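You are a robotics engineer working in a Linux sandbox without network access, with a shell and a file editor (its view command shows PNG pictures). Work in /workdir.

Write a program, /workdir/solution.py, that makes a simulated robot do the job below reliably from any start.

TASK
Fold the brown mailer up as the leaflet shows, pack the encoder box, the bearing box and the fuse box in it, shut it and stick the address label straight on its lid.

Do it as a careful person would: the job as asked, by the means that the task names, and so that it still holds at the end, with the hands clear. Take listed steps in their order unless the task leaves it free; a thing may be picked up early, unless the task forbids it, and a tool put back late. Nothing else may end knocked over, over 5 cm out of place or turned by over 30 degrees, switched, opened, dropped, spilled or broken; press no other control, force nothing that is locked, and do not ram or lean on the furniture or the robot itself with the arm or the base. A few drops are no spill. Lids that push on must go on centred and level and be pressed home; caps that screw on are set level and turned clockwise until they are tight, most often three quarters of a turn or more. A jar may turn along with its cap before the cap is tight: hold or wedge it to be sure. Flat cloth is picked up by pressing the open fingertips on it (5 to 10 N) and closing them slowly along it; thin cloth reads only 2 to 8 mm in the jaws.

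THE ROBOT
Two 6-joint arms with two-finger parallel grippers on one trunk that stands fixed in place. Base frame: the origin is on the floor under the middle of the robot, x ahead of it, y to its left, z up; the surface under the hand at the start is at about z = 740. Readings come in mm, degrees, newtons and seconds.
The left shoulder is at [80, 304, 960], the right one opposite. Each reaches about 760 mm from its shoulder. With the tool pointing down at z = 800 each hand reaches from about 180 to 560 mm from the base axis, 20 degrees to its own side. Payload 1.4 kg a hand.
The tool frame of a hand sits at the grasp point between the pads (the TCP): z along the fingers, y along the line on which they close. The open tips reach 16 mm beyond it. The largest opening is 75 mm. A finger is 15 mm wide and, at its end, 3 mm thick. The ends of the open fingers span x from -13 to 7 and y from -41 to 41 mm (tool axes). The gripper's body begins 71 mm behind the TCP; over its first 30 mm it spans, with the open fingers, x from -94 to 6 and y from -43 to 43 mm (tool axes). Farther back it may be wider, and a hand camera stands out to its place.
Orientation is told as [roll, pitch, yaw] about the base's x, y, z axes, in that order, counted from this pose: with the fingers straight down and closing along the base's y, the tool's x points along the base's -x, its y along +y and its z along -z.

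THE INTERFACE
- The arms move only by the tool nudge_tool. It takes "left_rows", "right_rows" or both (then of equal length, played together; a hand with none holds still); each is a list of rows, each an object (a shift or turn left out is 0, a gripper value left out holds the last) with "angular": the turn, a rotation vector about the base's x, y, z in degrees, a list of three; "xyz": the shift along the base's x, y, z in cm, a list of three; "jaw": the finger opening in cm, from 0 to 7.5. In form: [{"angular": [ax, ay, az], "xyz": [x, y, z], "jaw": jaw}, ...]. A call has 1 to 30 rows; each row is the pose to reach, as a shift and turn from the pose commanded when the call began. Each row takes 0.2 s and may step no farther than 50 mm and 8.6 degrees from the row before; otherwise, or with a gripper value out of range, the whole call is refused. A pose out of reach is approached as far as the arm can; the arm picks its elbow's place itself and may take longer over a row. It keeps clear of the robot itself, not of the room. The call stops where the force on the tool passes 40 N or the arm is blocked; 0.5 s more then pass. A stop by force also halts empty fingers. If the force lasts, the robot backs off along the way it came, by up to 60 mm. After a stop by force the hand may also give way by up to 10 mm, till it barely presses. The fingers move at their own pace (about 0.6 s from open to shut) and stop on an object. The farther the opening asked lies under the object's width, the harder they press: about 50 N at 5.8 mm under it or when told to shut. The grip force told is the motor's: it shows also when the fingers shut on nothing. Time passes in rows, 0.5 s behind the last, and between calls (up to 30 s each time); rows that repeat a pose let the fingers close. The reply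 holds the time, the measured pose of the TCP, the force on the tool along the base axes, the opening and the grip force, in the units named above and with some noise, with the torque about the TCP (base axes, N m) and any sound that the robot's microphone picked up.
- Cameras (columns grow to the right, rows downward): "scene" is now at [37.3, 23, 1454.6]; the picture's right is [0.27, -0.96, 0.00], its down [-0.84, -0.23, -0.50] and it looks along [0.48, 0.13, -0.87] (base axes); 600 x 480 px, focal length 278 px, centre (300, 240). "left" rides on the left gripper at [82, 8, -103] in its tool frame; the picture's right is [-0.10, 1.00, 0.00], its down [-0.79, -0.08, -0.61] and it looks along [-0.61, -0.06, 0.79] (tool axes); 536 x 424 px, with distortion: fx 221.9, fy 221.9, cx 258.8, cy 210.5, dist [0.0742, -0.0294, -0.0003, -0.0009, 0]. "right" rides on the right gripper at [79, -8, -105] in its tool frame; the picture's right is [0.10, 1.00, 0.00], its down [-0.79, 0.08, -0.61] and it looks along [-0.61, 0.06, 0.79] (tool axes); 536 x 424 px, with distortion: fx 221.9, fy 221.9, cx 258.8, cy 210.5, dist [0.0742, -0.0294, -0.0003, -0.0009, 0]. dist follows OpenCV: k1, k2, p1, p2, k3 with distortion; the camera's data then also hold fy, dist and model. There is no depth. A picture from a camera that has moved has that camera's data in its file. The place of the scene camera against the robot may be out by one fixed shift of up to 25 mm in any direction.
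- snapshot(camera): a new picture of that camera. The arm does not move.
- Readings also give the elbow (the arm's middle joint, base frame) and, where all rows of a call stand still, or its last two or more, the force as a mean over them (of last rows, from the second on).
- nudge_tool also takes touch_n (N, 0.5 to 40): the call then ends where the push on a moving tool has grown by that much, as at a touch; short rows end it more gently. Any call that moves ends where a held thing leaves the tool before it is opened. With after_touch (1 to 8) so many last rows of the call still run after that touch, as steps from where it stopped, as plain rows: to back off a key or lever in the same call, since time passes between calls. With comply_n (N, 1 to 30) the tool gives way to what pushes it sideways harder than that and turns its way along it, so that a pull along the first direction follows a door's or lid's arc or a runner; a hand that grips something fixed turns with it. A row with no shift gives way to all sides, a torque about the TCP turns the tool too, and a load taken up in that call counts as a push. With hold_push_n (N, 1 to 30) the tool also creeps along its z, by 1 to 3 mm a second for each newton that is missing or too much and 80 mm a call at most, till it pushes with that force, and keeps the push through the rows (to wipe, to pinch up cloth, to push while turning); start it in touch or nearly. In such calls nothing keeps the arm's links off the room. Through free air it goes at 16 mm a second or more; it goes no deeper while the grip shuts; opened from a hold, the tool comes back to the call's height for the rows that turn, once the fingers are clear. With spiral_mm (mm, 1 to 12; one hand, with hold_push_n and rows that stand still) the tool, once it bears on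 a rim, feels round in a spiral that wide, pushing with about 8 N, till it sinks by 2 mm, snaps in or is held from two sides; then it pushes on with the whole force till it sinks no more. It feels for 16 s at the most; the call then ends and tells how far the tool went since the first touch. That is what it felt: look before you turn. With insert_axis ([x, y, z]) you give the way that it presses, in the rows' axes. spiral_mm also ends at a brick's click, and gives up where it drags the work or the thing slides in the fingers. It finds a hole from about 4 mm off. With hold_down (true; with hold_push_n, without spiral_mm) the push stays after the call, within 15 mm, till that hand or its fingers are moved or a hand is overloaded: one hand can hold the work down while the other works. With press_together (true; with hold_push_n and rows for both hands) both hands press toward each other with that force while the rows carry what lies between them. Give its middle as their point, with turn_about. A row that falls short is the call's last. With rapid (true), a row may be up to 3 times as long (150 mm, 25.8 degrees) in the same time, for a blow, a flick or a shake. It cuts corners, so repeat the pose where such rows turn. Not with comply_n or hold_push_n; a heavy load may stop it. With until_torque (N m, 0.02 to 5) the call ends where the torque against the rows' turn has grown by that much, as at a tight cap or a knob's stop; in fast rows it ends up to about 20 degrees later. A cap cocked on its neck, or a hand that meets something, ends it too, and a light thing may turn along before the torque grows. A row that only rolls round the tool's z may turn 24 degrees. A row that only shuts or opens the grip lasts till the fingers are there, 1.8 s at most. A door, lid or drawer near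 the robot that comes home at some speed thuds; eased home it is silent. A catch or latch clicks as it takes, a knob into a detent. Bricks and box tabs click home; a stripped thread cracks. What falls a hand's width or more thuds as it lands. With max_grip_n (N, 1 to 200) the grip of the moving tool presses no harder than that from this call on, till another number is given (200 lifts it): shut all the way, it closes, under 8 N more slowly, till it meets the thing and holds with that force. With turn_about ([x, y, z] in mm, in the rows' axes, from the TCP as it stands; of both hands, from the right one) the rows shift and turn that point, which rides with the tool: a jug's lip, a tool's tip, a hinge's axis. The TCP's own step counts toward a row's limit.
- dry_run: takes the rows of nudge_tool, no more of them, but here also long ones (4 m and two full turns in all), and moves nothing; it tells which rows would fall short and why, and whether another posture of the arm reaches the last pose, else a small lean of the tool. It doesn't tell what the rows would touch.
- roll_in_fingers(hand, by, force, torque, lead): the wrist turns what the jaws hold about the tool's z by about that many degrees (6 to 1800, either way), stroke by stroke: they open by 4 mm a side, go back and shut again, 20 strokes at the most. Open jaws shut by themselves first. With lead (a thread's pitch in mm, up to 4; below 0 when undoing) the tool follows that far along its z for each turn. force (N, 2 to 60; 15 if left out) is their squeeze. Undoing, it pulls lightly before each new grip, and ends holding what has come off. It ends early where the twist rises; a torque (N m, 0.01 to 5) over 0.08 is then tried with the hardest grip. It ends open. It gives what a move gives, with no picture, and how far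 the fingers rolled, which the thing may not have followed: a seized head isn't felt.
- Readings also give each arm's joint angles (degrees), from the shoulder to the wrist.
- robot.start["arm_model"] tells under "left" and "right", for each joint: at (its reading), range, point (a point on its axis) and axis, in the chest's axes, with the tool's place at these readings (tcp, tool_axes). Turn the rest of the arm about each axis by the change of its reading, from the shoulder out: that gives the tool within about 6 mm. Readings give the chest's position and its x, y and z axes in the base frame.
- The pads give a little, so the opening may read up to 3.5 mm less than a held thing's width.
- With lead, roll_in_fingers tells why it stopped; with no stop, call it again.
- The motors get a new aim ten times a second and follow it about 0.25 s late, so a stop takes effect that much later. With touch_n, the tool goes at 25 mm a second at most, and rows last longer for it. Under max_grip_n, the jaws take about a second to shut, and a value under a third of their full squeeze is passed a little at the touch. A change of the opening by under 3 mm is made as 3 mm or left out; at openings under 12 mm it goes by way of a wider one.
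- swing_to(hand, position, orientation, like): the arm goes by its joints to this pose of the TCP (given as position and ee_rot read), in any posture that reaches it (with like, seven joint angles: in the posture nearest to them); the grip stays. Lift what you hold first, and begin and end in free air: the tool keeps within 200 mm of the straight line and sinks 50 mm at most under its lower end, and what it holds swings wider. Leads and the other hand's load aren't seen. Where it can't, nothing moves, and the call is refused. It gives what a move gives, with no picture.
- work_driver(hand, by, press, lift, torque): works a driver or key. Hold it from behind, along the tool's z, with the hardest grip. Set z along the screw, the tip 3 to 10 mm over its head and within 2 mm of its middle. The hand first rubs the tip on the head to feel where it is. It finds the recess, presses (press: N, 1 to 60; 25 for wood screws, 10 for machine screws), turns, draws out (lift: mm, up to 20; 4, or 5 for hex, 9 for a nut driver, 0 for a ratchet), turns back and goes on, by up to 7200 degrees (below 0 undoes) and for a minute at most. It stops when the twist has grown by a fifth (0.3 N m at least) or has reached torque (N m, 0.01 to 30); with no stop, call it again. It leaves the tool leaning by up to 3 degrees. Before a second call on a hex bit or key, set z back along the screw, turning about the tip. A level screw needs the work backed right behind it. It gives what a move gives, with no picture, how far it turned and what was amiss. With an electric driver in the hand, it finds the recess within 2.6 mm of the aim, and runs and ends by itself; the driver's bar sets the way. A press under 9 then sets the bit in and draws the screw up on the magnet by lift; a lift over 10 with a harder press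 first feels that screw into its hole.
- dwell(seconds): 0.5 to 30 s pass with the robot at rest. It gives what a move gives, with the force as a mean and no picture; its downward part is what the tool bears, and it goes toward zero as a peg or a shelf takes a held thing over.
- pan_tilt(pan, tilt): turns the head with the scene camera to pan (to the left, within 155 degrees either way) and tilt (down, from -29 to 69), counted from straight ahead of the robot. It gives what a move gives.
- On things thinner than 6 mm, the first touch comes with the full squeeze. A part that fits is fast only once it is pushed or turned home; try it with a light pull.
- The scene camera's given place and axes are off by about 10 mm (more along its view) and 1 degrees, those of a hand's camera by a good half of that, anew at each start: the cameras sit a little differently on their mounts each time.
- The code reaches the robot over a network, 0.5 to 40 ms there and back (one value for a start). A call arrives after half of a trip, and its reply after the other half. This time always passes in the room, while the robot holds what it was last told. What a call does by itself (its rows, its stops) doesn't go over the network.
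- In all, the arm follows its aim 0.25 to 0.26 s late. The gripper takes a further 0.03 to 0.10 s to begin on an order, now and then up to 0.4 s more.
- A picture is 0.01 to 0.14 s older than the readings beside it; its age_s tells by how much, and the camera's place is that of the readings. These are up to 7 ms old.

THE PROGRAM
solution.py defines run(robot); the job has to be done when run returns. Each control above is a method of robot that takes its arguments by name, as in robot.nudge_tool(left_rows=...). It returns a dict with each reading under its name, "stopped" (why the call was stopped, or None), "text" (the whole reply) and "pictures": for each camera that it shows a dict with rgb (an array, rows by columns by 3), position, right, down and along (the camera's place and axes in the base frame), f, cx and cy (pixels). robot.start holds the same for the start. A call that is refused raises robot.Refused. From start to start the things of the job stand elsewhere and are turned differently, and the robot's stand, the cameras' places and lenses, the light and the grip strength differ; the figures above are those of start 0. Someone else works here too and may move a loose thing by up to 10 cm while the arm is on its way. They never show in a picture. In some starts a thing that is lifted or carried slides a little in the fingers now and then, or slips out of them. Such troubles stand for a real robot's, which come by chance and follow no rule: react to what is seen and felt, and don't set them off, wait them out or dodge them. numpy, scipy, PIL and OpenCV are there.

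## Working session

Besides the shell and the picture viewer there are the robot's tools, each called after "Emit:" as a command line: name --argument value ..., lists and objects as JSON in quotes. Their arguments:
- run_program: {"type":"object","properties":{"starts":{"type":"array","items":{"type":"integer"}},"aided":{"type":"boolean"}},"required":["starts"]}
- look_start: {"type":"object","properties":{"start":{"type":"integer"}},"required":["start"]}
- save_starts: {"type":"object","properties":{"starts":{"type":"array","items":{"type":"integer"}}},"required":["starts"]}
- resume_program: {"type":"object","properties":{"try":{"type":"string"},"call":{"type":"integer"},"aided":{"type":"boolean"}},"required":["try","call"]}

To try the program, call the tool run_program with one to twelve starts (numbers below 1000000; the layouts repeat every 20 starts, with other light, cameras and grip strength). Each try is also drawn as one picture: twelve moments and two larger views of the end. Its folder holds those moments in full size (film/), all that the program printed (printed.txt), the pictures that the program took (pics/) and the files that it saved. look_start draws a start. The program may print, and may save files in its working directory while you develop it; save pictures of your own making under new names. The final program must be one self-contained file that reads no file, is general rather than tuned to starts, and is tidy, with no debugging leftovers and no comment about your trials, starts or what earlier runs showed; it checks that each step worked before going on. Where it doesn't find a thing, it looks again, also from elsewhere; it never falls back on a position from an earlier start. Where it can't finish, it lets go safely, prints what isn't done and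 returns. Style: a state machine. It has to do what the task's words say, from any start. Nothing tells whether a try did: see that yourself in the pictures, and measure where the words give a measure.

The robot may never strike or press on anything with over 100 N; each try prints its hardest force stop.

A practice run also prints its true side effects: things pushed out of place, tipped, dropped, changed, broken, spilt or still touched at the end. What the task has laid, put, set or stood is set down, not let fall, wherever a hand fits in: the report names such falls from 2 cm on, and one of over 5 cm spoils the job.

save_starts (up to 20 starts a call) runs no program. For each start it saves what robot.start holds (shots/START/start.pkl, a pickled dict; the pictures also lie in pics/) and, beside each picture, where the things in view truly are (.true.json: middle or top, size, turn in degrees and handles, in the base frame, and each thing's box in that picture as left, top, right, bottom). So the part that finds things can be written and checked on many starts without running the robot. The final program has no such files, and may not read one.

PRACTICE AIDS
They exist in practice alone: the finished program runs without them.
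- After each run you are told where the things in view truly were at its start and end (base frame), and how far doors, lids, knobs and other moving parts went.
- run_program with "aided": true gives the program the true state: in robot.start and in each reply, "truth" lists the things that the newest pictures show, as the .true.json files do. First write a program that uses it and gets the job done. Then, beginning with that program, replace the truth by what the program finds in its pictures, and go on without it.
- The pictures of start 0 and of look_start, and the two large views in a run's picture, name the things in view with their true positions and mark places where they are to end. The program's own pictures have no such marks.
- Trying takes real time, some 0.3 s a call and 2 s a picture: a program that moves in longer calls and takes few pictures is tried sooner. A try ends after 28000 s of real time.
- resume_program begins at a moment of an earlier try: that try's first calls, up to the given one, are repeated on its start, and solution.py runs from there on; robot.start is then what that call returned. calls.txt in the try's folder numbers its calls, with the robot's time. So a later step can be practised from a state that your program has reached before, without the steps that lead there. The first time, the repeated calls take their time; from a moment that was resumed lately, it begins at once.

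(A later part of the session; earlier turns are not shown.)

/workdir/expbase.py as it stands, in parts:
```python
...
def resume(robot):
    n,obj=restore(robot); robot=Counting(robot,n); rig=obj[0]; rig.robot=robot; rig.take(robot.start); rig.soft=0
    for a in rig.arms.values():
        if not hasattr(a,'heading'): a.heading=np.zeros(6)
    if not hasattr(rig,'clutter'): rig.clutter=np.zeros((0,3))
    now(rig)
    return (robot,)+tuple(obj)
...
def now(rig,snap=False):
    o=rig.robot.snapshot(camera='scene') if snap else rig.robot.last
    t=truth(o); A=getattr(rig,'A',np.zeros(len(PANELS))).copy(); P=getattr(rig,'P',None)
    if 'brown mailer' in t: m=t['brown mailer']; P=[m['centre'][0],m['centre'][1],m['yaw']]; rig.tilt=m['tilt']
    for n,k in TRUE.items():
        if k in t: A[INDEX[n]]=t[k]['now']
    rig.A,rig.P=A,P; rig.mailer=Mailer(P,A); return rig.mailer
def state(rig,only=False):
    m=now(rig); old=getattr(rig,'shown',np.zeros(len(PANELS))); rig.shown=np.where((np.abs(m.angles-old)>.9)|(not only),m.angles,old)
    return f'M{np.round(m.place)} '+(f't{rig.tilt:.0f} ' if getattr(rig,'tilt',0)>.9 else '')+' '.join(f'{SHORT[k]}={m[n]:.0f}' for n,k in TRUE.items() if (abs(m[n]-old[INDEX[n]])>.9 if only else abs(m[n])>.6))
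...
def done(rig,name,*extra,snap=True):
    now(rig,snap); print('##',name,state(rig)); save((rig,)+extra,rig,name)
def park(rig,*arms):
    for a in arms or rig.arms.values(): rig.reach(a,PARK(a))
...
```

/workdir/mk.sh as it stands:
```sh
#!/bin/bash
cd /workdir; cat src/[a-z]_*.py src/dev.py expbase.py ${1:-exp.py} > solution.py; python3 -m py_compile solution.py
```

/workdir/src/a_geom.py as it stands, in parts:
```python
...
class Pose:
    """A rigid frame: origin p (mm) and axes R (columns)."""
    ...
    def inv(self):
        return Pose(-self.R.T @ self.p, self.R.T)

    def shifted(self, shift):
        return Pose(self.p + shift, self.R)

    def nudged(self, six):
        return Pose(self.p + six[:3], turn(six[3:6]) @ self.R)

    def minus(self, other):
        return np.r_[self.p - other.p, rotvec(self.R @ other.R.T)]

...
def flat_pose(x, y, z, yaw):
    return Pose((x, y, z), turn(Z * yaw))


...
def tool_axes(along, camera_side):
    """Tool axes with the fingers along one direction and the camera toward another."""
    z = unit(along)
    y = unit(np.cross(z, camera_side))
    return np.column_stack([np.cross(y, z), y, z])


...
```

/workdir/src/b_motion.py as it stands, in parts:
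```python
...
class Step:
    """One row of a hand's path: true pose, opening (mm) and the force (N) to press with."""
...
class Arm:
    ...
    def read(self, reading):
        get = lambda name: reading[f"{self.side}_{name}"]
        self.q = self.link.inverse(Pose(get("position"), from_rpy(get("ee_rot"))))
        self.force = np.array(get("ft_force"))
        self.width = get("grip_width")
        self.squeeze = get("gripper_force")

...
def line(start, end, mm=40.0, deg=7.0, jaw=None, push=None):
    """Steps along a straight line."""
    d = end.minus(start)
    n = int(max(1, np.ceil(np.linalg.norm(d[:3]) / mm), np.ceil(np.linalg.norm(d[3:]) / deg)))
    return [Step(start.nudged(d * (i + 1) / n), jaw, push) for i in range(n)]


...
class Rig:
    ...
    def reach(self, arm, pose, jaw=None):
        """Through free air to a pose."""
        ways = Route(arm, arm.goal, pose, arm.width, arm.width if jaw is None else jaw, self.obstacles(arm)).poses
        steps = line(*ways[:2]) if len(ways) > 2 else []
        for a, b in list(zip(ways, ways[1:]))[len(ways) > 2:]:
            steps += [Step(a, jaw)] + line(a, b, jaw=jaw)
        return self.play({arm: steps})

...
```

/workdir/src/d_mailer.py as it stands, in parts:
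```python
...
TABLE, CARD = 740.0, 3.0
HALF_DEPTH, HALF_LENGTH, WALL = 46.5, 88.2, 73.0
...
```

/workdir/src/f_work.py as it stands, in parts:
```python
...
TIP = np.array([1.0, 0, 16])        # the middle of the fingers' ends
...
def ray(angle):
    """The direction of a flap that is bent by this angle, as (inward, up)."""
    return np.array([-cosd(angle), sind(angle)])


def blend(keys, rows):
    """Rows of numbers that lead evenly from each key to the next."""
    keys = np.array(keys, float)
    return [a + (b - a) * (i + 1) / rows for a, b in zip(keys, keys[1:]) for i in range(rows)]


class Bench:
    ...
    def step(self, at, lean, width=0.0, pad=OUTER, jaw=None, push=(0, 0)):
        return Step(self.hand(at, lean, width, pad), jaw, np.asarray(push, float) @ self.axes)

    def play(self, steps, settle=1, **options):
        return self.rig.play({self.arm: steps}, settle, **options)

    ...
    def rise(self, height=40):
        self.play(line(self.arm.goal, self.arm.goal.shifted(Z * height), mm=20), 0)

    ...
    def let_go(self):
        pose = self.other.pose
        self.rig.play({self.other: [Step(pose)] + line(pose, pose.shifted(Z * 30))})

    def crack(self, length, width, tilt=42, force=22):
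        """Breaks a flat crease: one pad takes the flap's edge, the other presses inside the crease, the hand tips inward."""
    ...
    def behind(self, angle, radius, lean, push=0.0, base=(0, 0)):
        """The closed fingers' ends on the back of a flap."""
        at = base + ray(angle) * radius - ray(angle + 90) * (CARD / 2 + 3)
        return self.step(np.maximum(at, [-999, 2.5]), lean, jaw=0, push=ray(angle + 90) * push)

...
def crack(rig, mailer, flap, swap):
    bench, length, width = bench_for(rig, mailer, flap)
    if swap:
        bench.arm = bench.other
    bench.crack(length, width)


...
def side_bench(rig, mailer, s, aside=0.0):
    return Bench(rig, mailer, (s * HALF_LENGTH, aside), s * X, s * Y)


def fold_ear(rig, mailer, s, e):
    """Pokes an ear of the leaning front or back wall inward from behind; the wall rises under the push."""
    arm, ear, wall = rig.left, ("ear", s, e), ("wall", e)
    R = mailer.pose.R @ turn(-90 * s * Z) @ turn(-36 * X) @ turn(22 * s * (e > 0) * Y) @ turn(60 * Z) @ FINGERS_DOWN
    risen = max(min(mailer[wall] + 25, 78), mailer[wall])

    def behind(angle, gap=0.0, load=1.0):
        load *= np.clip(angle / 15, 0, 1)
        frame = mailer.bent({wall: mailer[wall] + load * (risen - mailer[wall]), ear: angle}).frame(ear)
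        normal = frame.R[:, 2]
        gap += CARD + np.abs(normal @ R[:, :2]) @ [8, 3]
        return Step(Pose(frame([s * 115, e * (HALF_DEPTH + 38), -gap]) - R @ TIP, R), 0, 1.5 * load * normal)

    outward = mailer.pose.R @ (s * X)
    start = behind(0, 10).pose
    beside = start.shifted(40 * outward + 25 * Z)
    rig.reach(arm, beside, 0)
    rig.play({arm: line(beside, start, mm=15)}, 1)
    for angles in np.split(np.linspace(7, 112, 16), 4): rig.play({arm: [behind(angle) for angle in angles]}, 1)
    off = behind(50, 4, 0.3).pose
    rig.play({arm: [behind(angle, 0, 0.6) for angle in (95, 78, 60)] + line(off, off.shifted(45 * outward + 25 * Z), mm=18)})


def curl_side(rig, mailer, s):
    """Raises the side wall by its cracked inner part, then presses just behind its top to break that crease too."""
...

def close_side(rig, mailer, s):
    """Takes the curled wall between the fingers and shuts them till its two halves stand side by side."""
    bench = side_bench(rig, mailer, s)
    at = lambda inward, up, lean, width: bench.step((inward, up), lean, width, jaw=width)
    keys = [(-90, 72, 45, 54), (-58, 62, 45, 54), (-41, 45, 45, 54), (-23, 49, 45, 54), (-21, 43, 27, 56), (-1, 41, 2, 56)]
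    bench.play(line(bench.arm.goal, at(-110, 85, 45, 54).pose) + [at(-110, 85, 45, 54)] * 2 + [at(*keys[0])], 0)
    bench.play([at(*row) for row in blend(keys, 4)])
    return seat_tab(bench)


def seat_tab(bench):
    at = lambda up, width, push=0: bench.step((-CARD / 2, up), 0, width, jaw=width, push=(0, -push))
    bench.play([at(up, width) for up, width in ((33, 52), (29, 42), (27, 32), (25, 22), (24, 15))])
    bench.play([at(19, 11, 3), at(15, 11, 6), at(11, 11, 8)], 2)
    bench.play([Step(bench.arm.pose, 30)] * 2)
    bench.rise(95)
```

```bash
cd /workdir; cat expbase.py exp.py src/dev.py
```

```text
import inspect
def quick_cal(rig,blank):
    park={a:Pose([330,-a.link.sign*330,930],from_rpy([0,-10,0])) for a in rig.arms.values()}
    rig.play({a:line(a.goal,park[a]) for a in park}); S=[]
    for a in park:
        s=-a.link.sign
        for yaw,tx,ty,d in ((0,0,0,290),(-45,0,-25,230),(-100,15,0,290),(-90,-30,-15,200),(-20,-35,0,230),(30,0,-15,260),(0,-10,10,190)):
            R=turn([tx*s,ty,0])@turn(Z*s*yaw)@FINGERS_DOWN
            cam=blank.pose([0,30,0])-R@unit([-.3,0,.95])*d; P=Pose(cam-R@[82,0,-103],R)
            P.p[2]=max(P.p[2],815)
            while a.margin(P)<4: P=Pose(P.p+unit(a.link.root-P.p)*[3,3,0],turn(np.cross(P.R[:,2],unit((P.p-a.link.root)*[1,1,0])))@P.R)
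            rig.go(a,P,settle=2); v=rig.look(a); v.doubt=np.array([12.]*3+[4.]*3); S.append(Sighting(a,v,blank))
        rig.go(a,park[a],settle=0)
        a.cast=float(np.median([x.view.cast for x in S if x.arm is a]))
    print([x.agreeing for x in S])
    B,e=calibrate(list(park),[x for x in S if x.agreeing>70],blank); print('cal',B.place,e)
    for a in park: print(a.errors)
    return B
def to_truth(rig,B,M):
    G=M*B.pose.inv()
    for a in rig.arms.values():
        T=G*a.root(a.errors); a.errors[9:12]=rotvec(T.R); a.errors[6:9]=T(a.link.root)-a.link.root; a.goal=a.pose
def resume(robot):
    n,obj=restore(robot); robot=Counting(robot,n); rig=obj[0]; rig.robot=robot; rig.take(robot.start); rig.soft=0
    for a in rig.arms.values():
        if not hasattr(a,'heading'): a.heading=np.zeros(6)
    if not hasattr(rig,'clutter'): rig.clutter=np.zeros((0,3))
    now(rig)
    return (robot,)+tuple(obj)
PARK=lambda a:Pose([330,-a.link.sign*330,930],from_rpy([0,-10,0]))
TRUE={('wall',-1):'front wall',('wall',1):'back wall','lid':'lid','tuck':'tuck flap'}
for s_,n_ in((-1,'left'),(1,'right')): TRUE.update({('outer',s_):n_+' outer wall',('top',s_):n_+' wall top',('inner',s_):n_+' inner wall',('ear',s_,-1):n_+' front ear',('ear',s_,1):n_+' back ear',('wing',s_):n_+' lid wing'})
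def now(rig,snap=False):
    o=rig.robot.snapshot(camera='scene') if snap else rig.robot.last
    t=truth(o); A=getattr(rig,'A',np.zeros(len(PANELS))).copy(); P=getattr(rig,'P',None)
    if 'brown mailer' in t: m=t['brown mailer']; P=[m['centre'][0],m['centre'][1],m['yaw']]; rig.tilt=m['tilt']
    for n,k in TRUE.items():
        if k in t: A[INDEX[n]]=t[k]['now']
    rig.A,rig.P=A,P; rig.mailer=Mailer(P,A); return rig.mailer
def state(rig,only=False):
    m=now(rig); old=getattr(rig,'shown',np.zeros(len(PANELS))); rig.shown=np.where((np.abs(m.angles-old)>.9)|(not only),m.angles,old)
    return f'M{np.round(m.place)} '+(f't{rig.tilt:.0f} ' if getattr(rig,'tilt',0)>.9 else '')+' '.join(f'{SHORT[k]}={m[n]:.0f}' for n,k in TRUE.items() if (abs(m[n]-old[INDEX[n]])>.9 if only else abs(m[n])>.6))
_play=Rig.play
def _shown(self,paths,settle=0,**k):
    fs=[f for f in inspect.stack(0)[1:5] if f.function not in('play','go')]; tag=fs[0].function
    for a,st in paths.items():
        m=min(a.margin(s.pose) for s in st)
        if m<1: print('OUT OF REACH',tag,a.side,round(m,1),st[-1].pose.p,[a.joints_for(s.pose) for s in st if a.margin(s.pose)==m][0])
        if m<-5: raise SystemExit
    ok=_play(self,paths,settle,**k); M=now(self).pose
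    if tag not in QUIET or not ok:
        print(f'[{self.robot.n}] {tag}: '+''.join(f'{a.side[0]}{M.inv()(a.pose(TIP))} e{a.pose.minus(a.goal)[:3]@M.R} w{a.width:.0f} ' for a in paths)+state(self,True)+(''.join(f' |{a.side[0]} '+touching(self.mailer,a.pose,a.width,skip=a not in paths) for a in self.arms.values()) if TOUCH else ''))
    if not ok and not self.soft: raise SystemExit
    return ok
QUIET={'reach','rise'}; TOUCH=[]
Rig.play=_shown
def done(rig,name,*extra,snap=True):
    now(rig,snap); print('##',name,state(rig)); save((rig,)+extra,rig,name)
def park(rig,*arms):
    for a in arms or rig.arms.values(): rig.reach(a,PARK(a))
def run(robot):
    try: main(robot)
    except SystemExit: print('aborted')
DEEP=cv2.distanceTransform((PANEL_MAP>=0).astype('u1'),cv2.DIST_L2,5)/2
def depth(p): i=np.clip((np.asarray(p)[...,:2]+300)*2,0,1199).astype(int); return DEEP[i[...,1],i[...,0]]
def upright(arm,p,lean=10,back=8):
    R=turn(X*lean*arm.link.sign)@turn(-Y*back)@FINGERS_DOWN; return Pose(p-R@TIP,R)
def drag(rig,m,to,N=7):
    T=flat_pose(to[0],to[1],743,to[2]); d=T.minus(m.pose); n=int(max(abs(d[5])/5,np.linalg.norm(d[:3])/14))+1
    way=[m.pose.nudged(d*k/n) for k in range(n+1)]
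    g=np.array([(u,v,0) for u in range(-230,231,10) for v in range(-110,271,10)],float); g=g[depth(g)>16]
    mid=way[n//2]; c=mid([0,25,0]); pts={}
    for a in (rig.left,rig.right):
        want=c+Y*-a.link.sign*125; want[0]=np.clip(want[0],385,430)
        pts[a]=g[np.argmin(np.linalg.norm(mid(g)-want,axis=1))]
    tr={a:[upright(a,w(pts[a])) for w in way] for a in pts}
    rig.play({a:line(a.goal,t[0].shifted(Z*70),jaw=0) for a,t in tr.items()})
    rig.play({a:line(a.goal,t[0].shifted(Z*12))+line(t[0].shifted(Z*12),t[0].shifted(-Z*2),mm=6)+[Step(t[0].shifted(-Z*2),push=-Z*N)] for a,t in tr.items()},settle=1)
    rig.play({a:[Step(q.shifted(-Z*2),push=-Z*N+unit(q.p-p.p)*N*.5) for p,q in zip(t,t[1:])] for a,t in tr.items()},settle=1)
    rig.play({a:[Step(a.pose,push=-Z*N)]*2+[Step(a.pose)]+line(a.pose,a.pose.shifted(Z*70)) for a in tr})
BOXES={'encoder box':(85,52),'bearing box':(75,48),'fuse box':(65,42)}
def above(arm,p,yaw,lean=0):
    az=np.degrees(np.arctan2(*(p-arm.link.root)[1::-1])); yaw=az+wrap(yaw-az,180)
    R=turn(Z*yaw)@FINGERS_DOWN; P=Pose(p-R@TIP,R); way=unit((p-arm.link.root)*[1,1,0])
    for t in range(0,41,2):
        Rt=turn(np.cross(way,Z)*t)@R; P=Pose(p-Rt@TIP,Rt)
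        if min(arm.margin(P),arm.margin(P.shifted(Z*60)))>3: break
    return P
def pick(rig,arm,name):
    t=truth(rig.robot.snapshot(camera='scene'))[name]; P=above(arm,np.array([*t['centre'][:2],743.]),t['yaw'])
    rig.play({arm:line(arm.goal,P.shifted(Z*60),jaw=75)+line(P.shifted(Z*60),P,mm=15)},settle=1)
    rig.play({arm:[Step(P,jaw=BOXES[name][1]+6)]*2}); rig.play({arm:[Step(P,jaw=0)]},settle=4,max_grip_n=15); print('picked',name,arm.width,arm.squeeze)
    rig.go(arm,P.shifted(Z*60),mm=20); return P
def put(rig,arm,P):
    rig.play({arm:line(arm.goal,P.shifted(Z*50))+line(P.shifted(Z*50),P.shifted(-Z*2),mm=12)},settle=1)
    rig.play({arm:[Step(P,jaw=min(75,arm.width+15))]*2+line(P,P.shifted(Z*60),mm=20)},max_grip_n=200)
def tab(rig,s):
    m=now(rig); a=[m[(k,s)] for k in('outer','top','inner')]; p=m.pose.inv()(m.frame(('inner',s))([s*239.4,0,-1.5]))
    return f'ang{np.array(a)} end u{abs(p[0]):.1f} z{p[2]:.1f}'
_g=np.array([(u,v,-1.5) for u in np.arange(-243,244,5.) for v in np.arange(-119,276,5.)]); _o=PANEL_MAP[((_g[:,1]+300)*2).astype(int),((_g[:,0]+300)*2).astype(int)]
FINE,FINE_PANEL=np.vstack([_g[_o>=0],RIM]),np.r_[_o[_o>=0],RIM_PANEL]
def touching(m,pose,w,lim=2,skip=0):
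    q=pose.inv()(m.locate(FINE,FINE_PANEL)); out=[]
    for nm,h in zip(('f-','f+','body','wrist','cam'),hand_faces(round(w))):
        if skip and nm[0]=='f': continue
        d=(q@h[:,:3].T+h[:,3]).max(1)-1.5
        for i in np.unique(FINE_PANEL[d<lim]):
            k=np.nonzero(FINE_PANEL==i)[0]; k=k[d[k].argmin()]
            out.append(f"{nm}:{SHORT[TRUE[PANELS[i].name]] if i else 'floor'}{d[k]:.0f}@{q[k].round().astype(int).tolist()}".replace(' ',''))
    return ' '.join(out)
def main(robot):
    robot,rig,*_=resume(robot); L,R=rig.left,rig.right; s=-1
    QUIET.update(['main','sh'])
    bench = side_bench(rig, now(rig), s)
    at = lambda inward, up, lean, width: bench.step((inward, up), lean, width, jaw=width)
    on = lambda r,lean,width,push=0: bench.step(ray(90-lean)*r-ray(180-lean)*1.5, lean, width, jaw=width,push=(0,-push))
    def sh(t,steps,settle=1):
        bench.play(steps,settle); o=robot.last; seen='left wall top' in truth(o)
        if not seen:
            for c in('right','scene'):
                if 'left wall top' in truth(robot.snapshot(camera=c)): seen=c; break
        print(robot.n,t,seen,f'pad{bench.pad(OUTER)} w{L.width:.1f} sq{L.squeeze:.0f}',tab(rig,s),state(rig,1))
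    keys = [(-90, 72, 45, 54), (-58, 62, 45, 54), (-41, 45, 45, 54), (-23, 49, 45, 54), (-21, 43, 27, 56), (-8.5, 40, 10, 56)]
    bench.play(line(bench.arm.goal, at(-110, 85, 45, 54).pose) + [at(-110, 85, 45, 54)] * 2 + [at(*keys[0])], 0)
    sh('V',[at(*row) for row in blend(keys, 4)])
    save((rig,),rig,'V')
    sh('a',[on(*r) for r in blend([(41,10,56),(33,10,50),(25,10,38),(21,10,29),(19,10,21)],2)])
    sh('b',[on(*r) for r in blend([(19,10,21),(19,-6,21)],4)])
    sh('c',[on(*r) for r in blend([(19,-6,21),(21,6,21),(21,6,15)],3)])
    sh('d',[on(*r) for r in blend([(21,6,15),(21,-2,15)],3)])
    sh('e',[on(19,0,11,2),on(16,0,11,3),on(13,0,11,4)],2)
    bench.play([Step(bench.arm.pose, 30)] * 2); sh('off',line(L.goal,L.goal.shifted(Z*95),mm=20))
    done(rig,'closed')

import pickle, os, glob
np.set_printoptions(precision=1, suppress=True, linewidth=200)
def truth(o): return {t['name'].replace('brown mailer ',''):t for t in o.get('truth',[])}
def mailer_truth(o):
    t=truth(o)['brown mailer']; return flat_pose(t['centre'][0],t['centre'][1],743,t['yaw'])
def strip(o): return {k:v for k,v in o.items() if k not in('pictures',)}
SHORT={'front wall':'F','back wall':'B','lid':'Lid','tuck flap':'T'}
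for s_ in SIDES:
    for a_,b_ in (('outer wall','o'),('wall top','t'),('inner wall','i'),('front ear','fe'),('back ear','be'),('lid wing','w')): SHORT[f'{s_} {a_}']=s_[0].upper()+b_
def angles(o):
    t=truth(o); m=t.get('brown mailer')
    return (f"M{[round(x) for x in m['centre']]} {m['yaw']:.0f} t{m['tilt']:.0f} " if m else '')+' '.join(f"{v}={t[k]['now']:.0f}" for k,v in SHORT.items() if k in t and abs(t[k]['now'])>0.6)
class Counting:
    def __init__(s,robot,n=0): s._r=robot; s.n=n; s.start=robot.start; s.Refused=robot.Refused; s.last=robot.start
    def __getattr__(s,name):
        f=getattr(s._r,name)
        def call(**k):
            s.n+=1; o=f(**k); s.last=o
            for ln in o['text'].split('\n'):
                if any(w in ln.lower() for w in('sound','click','thud','heard')): print('   SOUND',s.n,ln[:150])
            return o
        return call
def save(obj,rig,name):
    r=rig.robot; rig.robot=None; rep=rig.reply; rig.reply=strip(rep)
    dump((r.n,r.last['clock'] if 'clock' in r.last else rep['clock'],rep['left_position'],rep['right_position'],obj),f'ck_{r.n}_{name}.pkl'); rig.robot=r; rig.reply=rep; print(f'== checkpoint {name}: call {r.n} t={rep["clock"]}')
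class Pk(pickle.Pickler):
    def persistent_id(s,o): return o.__name__ if isinstance(o,type) and globals().get(o.__name__) is o and o.__module__==Pose.__module__ else None
class Unp(pickle.Unpickler):
    def persistent_load(s,n): return globals()[n]
def dump(o,f):
    with open(f,'wb') as h: Pk(h).dump(o)
def undump(f): return Unp(open(f,'rb')).load()
def restore(robot):
    """the newest checkpoint whose clock and hands match robot.start"""
    st=robot.start
    if st.get('clock',1)==0: return None
    best=None
    for f in sorted(glob.glob('/workdir/runs/*/ck_*.pkl'),key=os.path.getmtime,reverse=True)[:150]:
        try: n,t,l,r,obj=Unp(open(f,'rb')).load()
        except Exception: continue
        e=np.abs(np.r_[l,r]-np.r_[st['left_position'],st['right_position']]).max()+min(abs(st['clock']-t),5)
        if best is None or e<best[0]-.3: best=e,f,n,obj
    print('restored',best[1],round(best[0],1)); return best[2:]
```

```bash
cd /workdir; cat src/c_camera.py src/e_fit.py src/g_plan.py; cat vt.py; ls runs | tail -5; ls runs/102_start4
```

```text
# ------------------------------------------------------------------- cameras

CARD_WARMTH = 0.28      # by how much log(red / blue) of the card exceeds the table's


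def colour_cast(warmth, light):
    """The table's warmth in a picture that shows both the table and the card."""
    counts = np.histogram(warmth[light > np.percentile(light, 55)], np.arange(-0.3, 0.9, 0.01))[0]
    counts = np.convolve(counts, [1, 2, 3, 2, 1], "same").astype(float)
    shift = round(CARD_WARMTH * 100)
    return (counts[:-shift] * counts[shift:]).argmax() * 0.01 - 0.295


class View:
    """A picture with its lens and the pose of its camera."""

    def __init__(self, picture, cast=None):
        self.rgb = np.asarray(picture["rgb"])
        u, _, v = np.linalg.svd(np.column_stack([picture["right"], picture["down"], picture["along"]]))
        self.pose = Pose(picture["position"], u @ v)
        self.f = np.array([picture["f"], picture.get("fy", picture["f"])], float)
        self.c = np.array([picture["cx"], picture["cy"]], float)
        self.dist = np.array(picture.get("dist", np.zeros(5)), float)
        self.soft = cv2.GaussianBlur(self.rgb.astype(np.float32), (0, 0), 0.8) + 1
        self.light = self.soft.mean(-1)
        self.warmth = np.log(self.soft[..., 0] / self.soft[..., 2])
        self.cast = float(colour_cast(self.warmth, self.light) if cast is None else cast)
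        self.tint = (self.warmth - self.cast) / CARD_WARMTH         # 0 on the table, 1 on the card
        self.brown = self.soft[..., 0] - self.soft[..., 2] * float(np.exp(self.cast))
        self.shade = self.light / np.percentile(self.light, 85)
        self.open = np.ones_like(self.light)
        self.doubt = np.array([1.2] * 3 + [0.2] * 3)                # of the camera's pose: mm and degrees

    def hide(self, cloud, margin):
        """Marks the part of the picture that a convex thing covers."""
        ahead = (cloud - self.pose.p) @ self.pose.R[:, 2] > 5
        if ahead.sum() >= 3:
            hull = cv2.convexHull(np.clip(self.project(cloud[ahead]), -3000, 3000).astype(np.int32))
            cv2.fillConvexPoly(self.open, hull, 0)
            cv2.polylines(self.open, [hull], True, 0, 2 * margin)

    def card(self):
        """At half size: 1 where the picture shows card, -1 where it shows something else, 0 where it cannot tell."""
        vote = np.clip(3 * self.tint - 1.5, -1, 1) * np.clip(self.shade * 6 - 0.8, 0, 1) * self.open
        vote[self.tint > 3.2] = 0
        return vote[::2, ::2]

    def at(self, pose):
        other = copy.copy(self)
        other.pose = pose
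        return other

    def project(self, points):
        local = (np.asarray(points, float) - self.pose.p) @ self.pose.R
        depth = np.maximum(local[..., 2], 1.0)
        x, y = local[..., 0] / depth, local[..., 1] / depth
        r2 = np.minimum(x * x + y * y, 2.6)
        k1, k2, p1, p2, k3 = self.dist
        gain = 1 + r2 * (k1 + r2 * (k2 + r2 * k3))
        return np.stack([x * gain + 2 * p1 * x * y + p2 * (r2 + 2 * x * x),
                         y * gain + p1 * (r2 + 2 * y * y) + 2 * p2 * x * y], -1) * self.f + self.c

    def rays(self, pixels):
        pixels = np.asarray(pixels, float)
        lens = np.array([[self.f[0], 0, self.c[0]], [0, self.f[1], self.c[1]], [0, 0, 1]])
        flat = cv2.undistortPointsIter(pixels.reshape(-1, 1, 2), lens, self.dist, None, None, (3, 30, 1e-6))
        flat = flat.reshape(pixels.shape)
        return np.concatenate([flat, np.ones_like(flat[..., :1])], -1) @ self.pose.R.T

    def on_level(self, pixels, z):
        rays = self.rays(pixels)
        return self.pose.p + rays * (z - self.pose.p[2]) / rays[..., 2:]

    def inside(self, pixels, border=3):
        height, width = self.light.shape
        return ((pixels >= border) & (pixels < [width - border, height - border])).all(-1)

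    def sees(self, points, pixels):
        local = (points - self.pose.p) @ self.pose.R
        return self.inside(pixels) & (local[..., 2] > 0.55 * np.linalg.norm(local, axis=-1))


def sample(image, pixels, outside=np.nan):
    pixels = np.asarray(pixels, np.float32)
    grid = pixels if pixels.ndim == 3 else pixels[None]
    values = cv2.remap(image, grid[..., 0], grid[..., 1], cv2.INTER_LINEAR, borderValue=(outside,) * 4)
    return values if pixels.ndim == 3 else values[0]



# ------------------------------------------------- fitting it to the pictures

PIXEL_NOISE = 2.0       # of one border point, allowing for the errors that its neighbours share


def doubts(shift=0.0, yaw=0.0, angles=()):
    """The spread of the mailer's place and of the named creases' angles."""
    doubt = np.r_[shift, shift, yaw, np.zeros(len(PANELS))]
    for name in angles:
        doubt[3 + INDEX[name]] = angles[name]
    return doubt


def slopes(function, x, step=0.05):
    value = function(x)
    return value, np.column_stack([(function(x + step * way) - value) / step for way in np.eye(len(x))])


def robust_step(misses, J, x, spread, scale):
    """The change of x that best removes the misses, outliers aside, and the information it rests on."""
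    change = np.zeros(len(x))
    for _ in range(6):
        weight = 1 / (1 + ((misses + J @ change) / scale) ** 2)
        information = J.T @ (J * weight[:, None])
        change = -np.linalg.solve(information + np.diag(spread ** -2.0), J.T @ (misses * weight) + x / spread ** 2)
    return change, information


class Fit:
    """Lays the mailer onto some views, each unknown held near its guess by its spread."""

    def __init__(self, views, guess, doubt):
        self.given, self.guess, self.free = views, guess, np.nonzero(doubt)[0]
        self.spread = np.concatenate([doubt[self.free]] + [view.doubt for view in views])
        self.x = np.zeros(len(self.spread))
        self.search()
        for reach in (9, 6, 4, 3):
            self.refine(reach)
        self.mailer, self.views = self.state(self.x)

    def state(self, x):
        change = np.zeros(3 + len(PANELS))
        change[self.free] = x[:len(self.free)]
        nudges = x[len(self.free):].reshape(-1, 6)
        return self.guess.changed(change), [v.at(v.pose.nudged(six)) for v, six in zip(self.given, nudges)]

    def search(self):
        """Tries the doubtful unknowns one by one for the silhouette that holds the most card."""
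        votes = [view.card() for view in self.given]

        def score(x):
            mailer, views = self.state(x)
            held = sum(vote[mailer.silhouette(view)].sum() for vote, view in zip(votes, views))
            return held - 5 * ((x / self.spread) ** 2).sum()

        best = score(self.x)
        for share in (0.8, 0.4, 0.2, 0.1):
            for i in np.nonzero(self.spread * share > 0.7)[0]:
                tries = [self.x + np.eye(len(self.x))[i] * self.spread[i] * share * k for k in (-3, -2, -1, 1, 2, 3)]
                scores = [score(x) for x in tries]
                if max(scores) > best:
                    best, self.x = max(scores), tries[int(np.argmax(scores))]

    def refine(self, reach):
        mailer, views = self.state(self.x)
        expected = [Contour(view, mailer) for view in views]
        self.expected = sum(len(c.index) for c in expected)
        self.contours = [c.match(view, reach) for c, view in zip(expected, views)]

        def misses(x):
            mailer, views = self.state(x)
            return np.concatenate([c.misses(v, mailer) * c.weight for c, v in zip(self.contours, views)]) / PIXEL_NOISE

        value, J = slopes(misses, self.x)
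        change, self.information = robust_step(value, J, self.x, self.spread, reach / 4 / PIXEL_NOISE)
        self.x = self.x + change
        self.agreeing = int((np.abs(value + J @ change) * PIXEL_NOISE < 1).sum())

    def spread_left(self):
        """How uncertain the mailer's place and angles still are."""
        variance = np.diag(np.linalg.inv(self.information + np.diag(self.spread ** -2.0)))
        left = np.zeros(3 + len(PANELS))
        left[self.free] = np.sqrt(variance[:len(self.free)])
        return left


# --------------------------------------------------------------- calibration

FINGER_CORNERS = np.array([[5.1, -39.6, 16], [5.1, 39.6, 16]])      # the open fingers' points as their camera sees them


def find_fingertip(view, near):
    """The pixel of a dark finger's point near an expected pixel, or NaN."""
    x0, y0 = np.round(near).astype(int) - [30, 35]
    patch = cv2.resize(view.light[y0:y0 + 75, x0:x0 + 60], None, fx=4, fy=4, interpolation=cv2.INTER_CUBIC)
    dark, bright = np.percentile(patch[-40:], 15), np.percentile(patch[:60], 50)
    labels = cv2.connectedComponents((patch < (dark + bright) / 2).astype(np.uint8))[1]
    roots = labels[-1][labels[-1] > 0]
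    if bright > 1.8 * dark and len(roots):
        ys, xs = np.nonzero(labels == np.bincount(roots).argmax())
        top = ys.min()
        if top >= 4 and np.ptp(xs[ys < top + 30]) <= 70:
            return (np.array([xs[ys < top + 8].mean(), top - 0.5]) + 0.5) / 4 - 0.5 + [x0, y0]
    return np.full(2, np.nan)


class Sighting:
    """Where a hand's camera was against the flat blank, and how well the picture tells it."""

    def __init__(self, arm, view, blank):
        self.arm, self.joints, self.view = arm, view.joints, view
        fit = Fit([view], blank, doubts())
        self.camera, self.agreeing = blank.pose.inv() * fit.views[0].pose, fit.agreeing
        spread = np.linalg.inv(fit.information + 1e-4 * np.eye(6)) + np.diag([0.3] * 3 + [0.06] * 3) ** 2
        self.weight = np.linalg.cholesky(np.linalg.inv(spread)).T
        expected = view.at(arm.mount.nudged(arm.errors[12:])).project(FINGER_CORNERS)
        self.tips = np.array([find_fingertip(view, pixel) for pixel in expected])

    def misses(self, errors, blank):
        tips = self.view.at(self.arm.mount.nudged(errors[12:])).project(FINGER_CORNERS) - self.tips
        pose = self.arm.camera(self.joints, errors).minus(blank.pose * self.camera)
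        return np.r_[self.weight @ pose, np.nan_to_num(tips).ravel() / 1.5]


def calibrate(arms, sightings, blank):
    """Sets the arms' errors to agree with the sightings; returns the blank's place and the typical miss."""
    spread = np.r_[30, 30, 10, np.tile(ERROR_SPREAD, len(arms))]
    errors = lambda x: dict(zip(arms, x[3:].reshape(len(arms), -1) + USUAL_ERRORS))

    def misses(x):
        placed, each = Mailer(blank.place + x[:3]), errors(x)
        return np.concatenate([s.misses(each[s.arm], placed) for s in sightings])

    x = np.zeros(len(spread))
    for scale in (50, 10, 3, 2):
        value, J = slopes(misses, x)
        x = x + robust_step(value, J, x, spread, scale)[0]
    for arm in arms:
        arm.errors = errors(x)[arm]
    return Mailer(blank.place + x[:3]), float(np.median(np.abs(misses(x).reshape(-1, 10)[:, :6])))

# ------------------------------------------------ where to put the mailer

def yielded(step):
    """Roughly the pose that has to be commanded for a step's push."""
    twist = np.cross(step.pose.R @ WRIST_TO_TCP / 1000, step.push) / STIFFNESS[-1]
    return step.pose.nudged(np.r_[2 * step.push + np.cross(twist, step.pose.R @ WRIST_TO_TCP), np.degrees(twist)])


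def thinned(poses, mm=14.0, deg=6.0):
    kept = []
    for pose in poses:
        if not any(np.linalg.norm(pose.p - k.p) < mm and np.trace(pose.R.T @ k.R) > 1 + 2 * cosd(deg) for k in kept):
            kept.append(pose)
    return kept


class Sketch:
    """Stands in for the rig and only notes the steps that some work on the mailer takes, in the mailer's frame."""

    class Hand:
        def __init__(self, side):
            self.side, self.steps, self.width = side, [], 0.0

    def __init__(self, work, mailer):
        self.left, self.right = self.Hand("left"), self.Hand("right")
        work(self, Mailer((0, 0, 0), mailer.angles))

    def reach(self, arm, pose, jaw=None):
        self.play({arm: [Step(pose, jaw)]})

    def play(self, paths, settle=0, **options):
        for arm, steps in paths.items():
            for step in steps:
                arm.width = arm.width if step.jaw is None else step.jaw
                arm.steps.append(Step(step.pose, arm.width, step.push))
            arm.pose = arm.goal = steps[-1].pose
        return True


def placed(places, points):
    """Points of the mailer's frame for each of many places (x, y, yaw)."""
    c, s = cosd(places[:, 2:]), sind(places[:, 2:])
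    x, y, z = np.asarray(points, float).T
    return np.stack([places[:, :1] + c * x - s * y, places[:, 1:2] + s * x + c * y, z + 0 * c], -1)


def reach_left(arm, steps, places):
    """For each place of the mailer, the degrees that the arm has to spare over the steps."""
    spare = np.full(len(places), 30.0)
    turns = Rotation.from_euler("z", places[:, 2:], degrees=True).as_matrix()
    for pose in thinned([yielded(step) for step in steps] + [step.pose for step in steps]):
        live = np.nonzero(spare > 0)[0]
        margin = arm.margin(Pose(placed(places[live], [pose.p])[:, 0], turns[live] @ pose.R))
        spare[live] = np.minimum(spare[live], np.where(trunk_gap(placed(places[live], pose(BULK))) > 0, margin, -1))
    return spare
from solution import *
import json,time,sys
def lv(f):
    f=f.replace('.png','').replace('.json',''); d=json.load(open(f+'.json')); d['rgb']=cv2.imread(f+'.png')[...,::-1].copy(); return View(d)
def last(k=-1): return sorted(glob.glob('/workdir/runs/*'))[k]
def sheet(ims,cols,out='v/a.png',scale=1):
    h=max(i.shape[0] for i in ims); w=max(i.shape[1] for i in ims)
    ims=[np.pad(i,((0,h-i.shape[0]),(0,w-i.shape[1]),(0,0))) for i in ims]
    while len(ims)%cols: ims.append(ims[0]*0)
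    S=np.vstack([np.hstack(ims[i:i+cols]) for i in range(0,len(ims),cols)])
    cv2.imwrite(out,cv2.resize(S,None,fx=scale,fy=scale,interpolation=cv2.INTER_AREA if scale<1 else cv2.INTER_CUBIC)[...,::-1])
def gam(i,g=.7): return (255*(i/255.)**g).astype('u1')
def pic(f,crop=(130,90,470,360)):
    im=gam(cv2.imread(f)[...,::-1])
    if 'scene' in f: im=cv2.resize(im[crop[1]:crop[3],crop[0]:crop[2]],(536,424),interpolation=cv2.INTER_CUBIC)
    else: im=im[::-1,::-1]
    im=np.ascontiguousarray(im); cv2.putText(im,os.path.basename(f)[:-4],(4,416),0,.55,(255,255,0),2); return im
if __name__=='__main__':
    # vt.py run from to [cols] [scale]
    a=sys.argv; d=last() if a[1]=='.' else glob.glob(f'/workdir/runs/{a[1]}*')[0]
    fs=[f for f in sorted(glob.glob(d+'/pics/*.png'),key=lambda f:int(os.path.basename(f).split('_')[0])) if int(a[2])<=int(os.path.basename(f).split('_')[0])<=int(a[3])]
    print(len(fs)); sheet([pic(f) for f in fs],int(a[4]) if len(a)>4 else 3,scale=float(a[5]) if len(a)>5 else .8)
def tru(s):
    o={}
    for c in('left','right','scene'):
        d=json.load(open(f'/workdir/shots/{s}/pics/000_{c}.true.json')); o.update({t['name']:t for t in d['things']})
    return o
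098_start4
099_start4
100_start4
101_start4
102_start4
calls.txt
ck_142_V.pkl
ck_152_closed.pkl
film
film.png
pics
printed.txt
solution.py
```

View /workdir/start0/pics/000_scene.png

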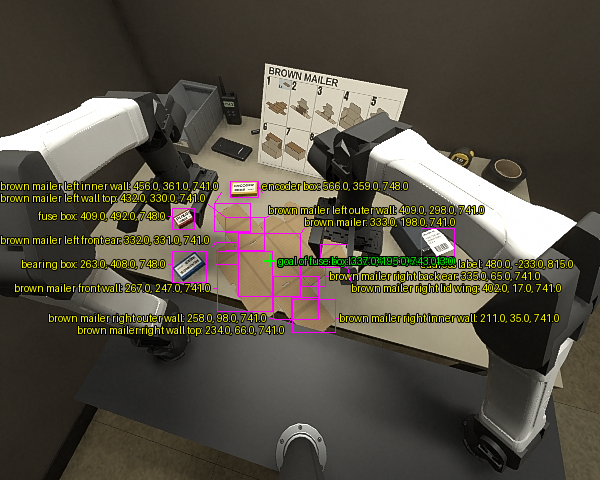

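```bash
cd /workdir; python3 - <<'E'
s=open('src/f_work.py').read()
i=s.index('def close_side')
s=s[:i]+'''def close_side(rig, mailer, s):
    """Takes the curled wall between the fingers and shuts them, rocking, till its halves stand side by side."""
    bench = side_bench(rig, mailer, s)
    at = lambda inward, up, lean, width: bench.step((inward, up), lean, width, jaw=width)
    keys = [(-90, 72, 45, 54), (-58, 62, 45, 54), (-41, 45, 45, 54), (-23, 49, 45, 54), (-21, 43, 27, 56), (-8.5, 40, 10, 56)]
    bench.play(line(bench.arm.goal, at(-110, 85, 45, 54).pose) + [at(-110, 85, 45, 54)] * 2 + [at(*keys[0])], 0)
    bench.play([at(*row) for row in blend(keys, 4)])
    return seat_tab(bench)


def seat_tab(bench):
    def on(radius, lean, width, push=0):
        return bench.step(ray(90 - lean) * radius - ray(180 - lean) * CARD / 2, lean, width, jaw=width, push=(0, -push))

    for keys, rows in (([(41, 10, 56), (33, 10, 50), (25, 10, 38), (21, 10, 29), (19, 10, 21)], 2),
                       ([(19, 10, 21), (19, -6, 21)], 4), ([(19, -6, 21), (21, 6, 21), (21, 6, 15)], 3),
                       ([(21, 6, 15), (21, -2, 15)], 3)):
        bench.play([on(*row) for row in blend(keys, rows)])
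    bench.play([on(19, 0, 11, 2), on(16, 0, 11, 3), on(13, 0, 11, 4)], 2)
    bench.play([Step(bench.arm.pose, 30)] * 2)
    bench.rise(95)
'''
s=s.replace("    for angles in np.split(np.linspace(7, 112, 16), 4): rig.play({arm: [behind(angle) for angle in angles]}, 1)\n","    rig.play({arm: [behind(angle) for angle in np.linspace(7, 112, 16)]}, 1)\n")
open('src/f_work.py','w').write(s)
E
ls runs/102_start4/film runs/102_start4/pics; cat runs/102_start4/printed.txt
```

```text
runs/102_start4/film:
00_196s.png
01_208s.png
02_219s.png
03_219s.png
04_232s.png
05_245s.png
06_259s.png
07_259s.png
08_273s.png
09_273s.png
10_280s.png
11_280s.png

runs/102_start4/pics:
182_scene.json
182_scene.png
195_scene.json
195_scene.png
restored /workdir/runs/101_start4/ck_140_curled.pkl 0.7
142 V True pad[-9.  41.5] w56.6 sq0 ang[79.7 90.8 32.3] end u28.7 z43.8 M[411.  89. -90.] Lo=80 Lt=91 Li=32 Lfe=81 Lbe=81
== checkpoint V: call 142 t=265.7
143 a True pad[-4.4 23.6] w21.4 sq1 ang[ 80.  122.3  42. ] end u63.6 z3.5 M[411.  89. -90.] Lt=122 Li=42
144 b True pad[-1.2 26.2] w22.6 sq11 ang[91.3 81.4 84.2] end u63.5 z2.9 M[411.  88. -90.] Lo=91 Lt=81 Li=84 Lfe=91 Lbe=91
145 c True pad[-3.8 21.9] w15.7 sq4 ang[82.3 87.4 86.1] end u73.7 z3.0 M[412.  88. -90.] Lo=82 Lt=87 Li=86 Lfe=83 Lbe=83
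146 d True pad[-2.7 23.1] w16.1 sq5 ang[88.3 75.4 98. ] end u73.5 z2.9 M[412.  88. -90.] Lo=88 Lt=75 Li=98 Lfe=88 Lbe=88
call cut short: stopped in row 3 (left hand): the held thing left the tool; the commanded pose is now the measured one []
call cut short: stopped in row 2 (left hand): the held thing left the tool; the commanded pose is now the measured one []
   SOUND 149 heard: click
149 e True pad[-2.3  5.2] w11.3 sq0 ang[87.2 83.8 95.6] end u80.7 z1.3 M[412.  89. -90.] Lo=87 Lt=84 Li=96 Lfe=87 Lbe=87
151 off True pad[-11.9 101.4] w30.4 sq0 ang[87.2 83.8 95.6] end u80.7 z1.3 M[412.  89. -90.] 
## closed M[412.  89. -90.] F=44 B=44 T=20 Lo=87 Lt=84 Li=96 Lfe=87 Lbe=87
== checkpoint closed: call 152 t=279.6
```

View /workdir/runs/102_start4/film.png

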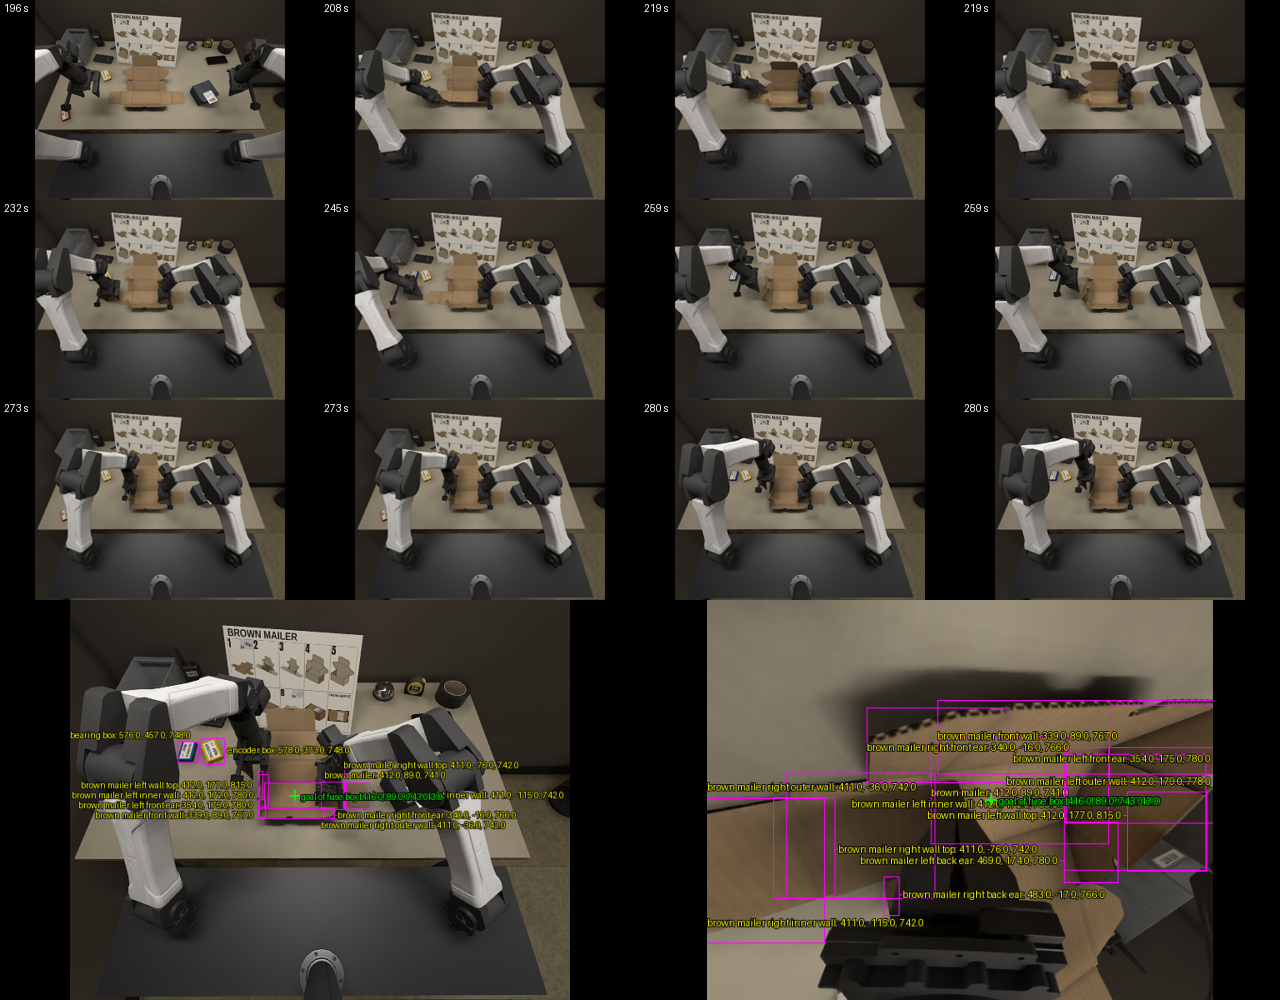

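```bash
cd /workdir; cat >> src/f_work.py <<'E'


def wall_grip(s, camera_side, aside=0.0):
    """The tool's pose, in the mailer's frame, with the fingers on either side of a locked side wall."""
    R = tool_axes(-Z, camera_side * Y)
    return Pose([s * (HALF_LENGTH - 0.5), aside, 45] - R @ TIP, R)


def take_wall(rig, arm, pose):
    rig.reach(arm, pose.shifted(55 * Z), 44)
    rig.play({arm: line(arm.goal, pose, mm=14) + [Step(pose, 20), Step(pose, 14)]})
    rig.play({arm: [Step(pose, 0)]}, 2, max_grip_n=25)


def leave_wall(rig, arm):
    pose = arm.goal
    rig.play({arm: [Step(pose, 34)] * 2 + line(pose, pose.shifted(55 * Z), mm=18)}, max_grip_n=200)


def lift_over(rig, arm, start, end, height):
    """Carries the mailer, which the hand holds, through the air from one pose to another."""
    grip, way = start.inv() * arm.goal, end.minus(start)
    n = int(max(abs(way[5]) / 7, np.linalg.norm(way[:3]) / 25)) + 1
    poses = [(start.nudged(way * k / n) * grip).shifted(height * Z) for k in range(n + 1)]
    rig.play({arm: line(arm.goal, poses[0], mm=20) + [Step(pose) for pose in poses[1:]]}, 1)
    rig.play({arm: line(poses[-1], end * grip, mm=15)}, 1)
E
cat > exp.py <<'E'
def main(robot):
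    robot,rig,*_=resume(robot); L,R=rig.left,rig.right
    side_bench(rig,now(rig),-1).let_go(); park(rig,R)
    m=now(rig,1); take_wall(rig,L,m.pose*wall_grip(-1,-1)); m=now(rig,1)
    lift_over(rig,L,m.pose,flat_pose(385,90,743,-22),60); print(state(rig)); leave_wall(rig,L)
    m=now(rig,1); take_wall(rig,L,m.pose*wall_grip(-1,1)); m=now(rig,1)
    lift_over(rig,L,m.pose,flat_pose(410,90,743,90),60); print(state(rig)); leave_wall(rig,L)
    park(rig,L); done(rig,'turned')
    take_wall(rig,R,now(rig).pose*wall_grip(-1,1)); rig.play({R:[Step(R.pose,push=-Z*8)]},1)
    TOUCH.append(1)
    for e in(-1,1): fold_ear(rig,now(rig,1),1,e)
    done(rig,'ears')
    crack(rig,now(rig),('inner',1),0); curl_side(rig,now(rig),1); done(rig,'curled')
    close_side(rig,now(rig),1); done(rig,'closed')
E
./mk.sh
```

```text
(no output)
```

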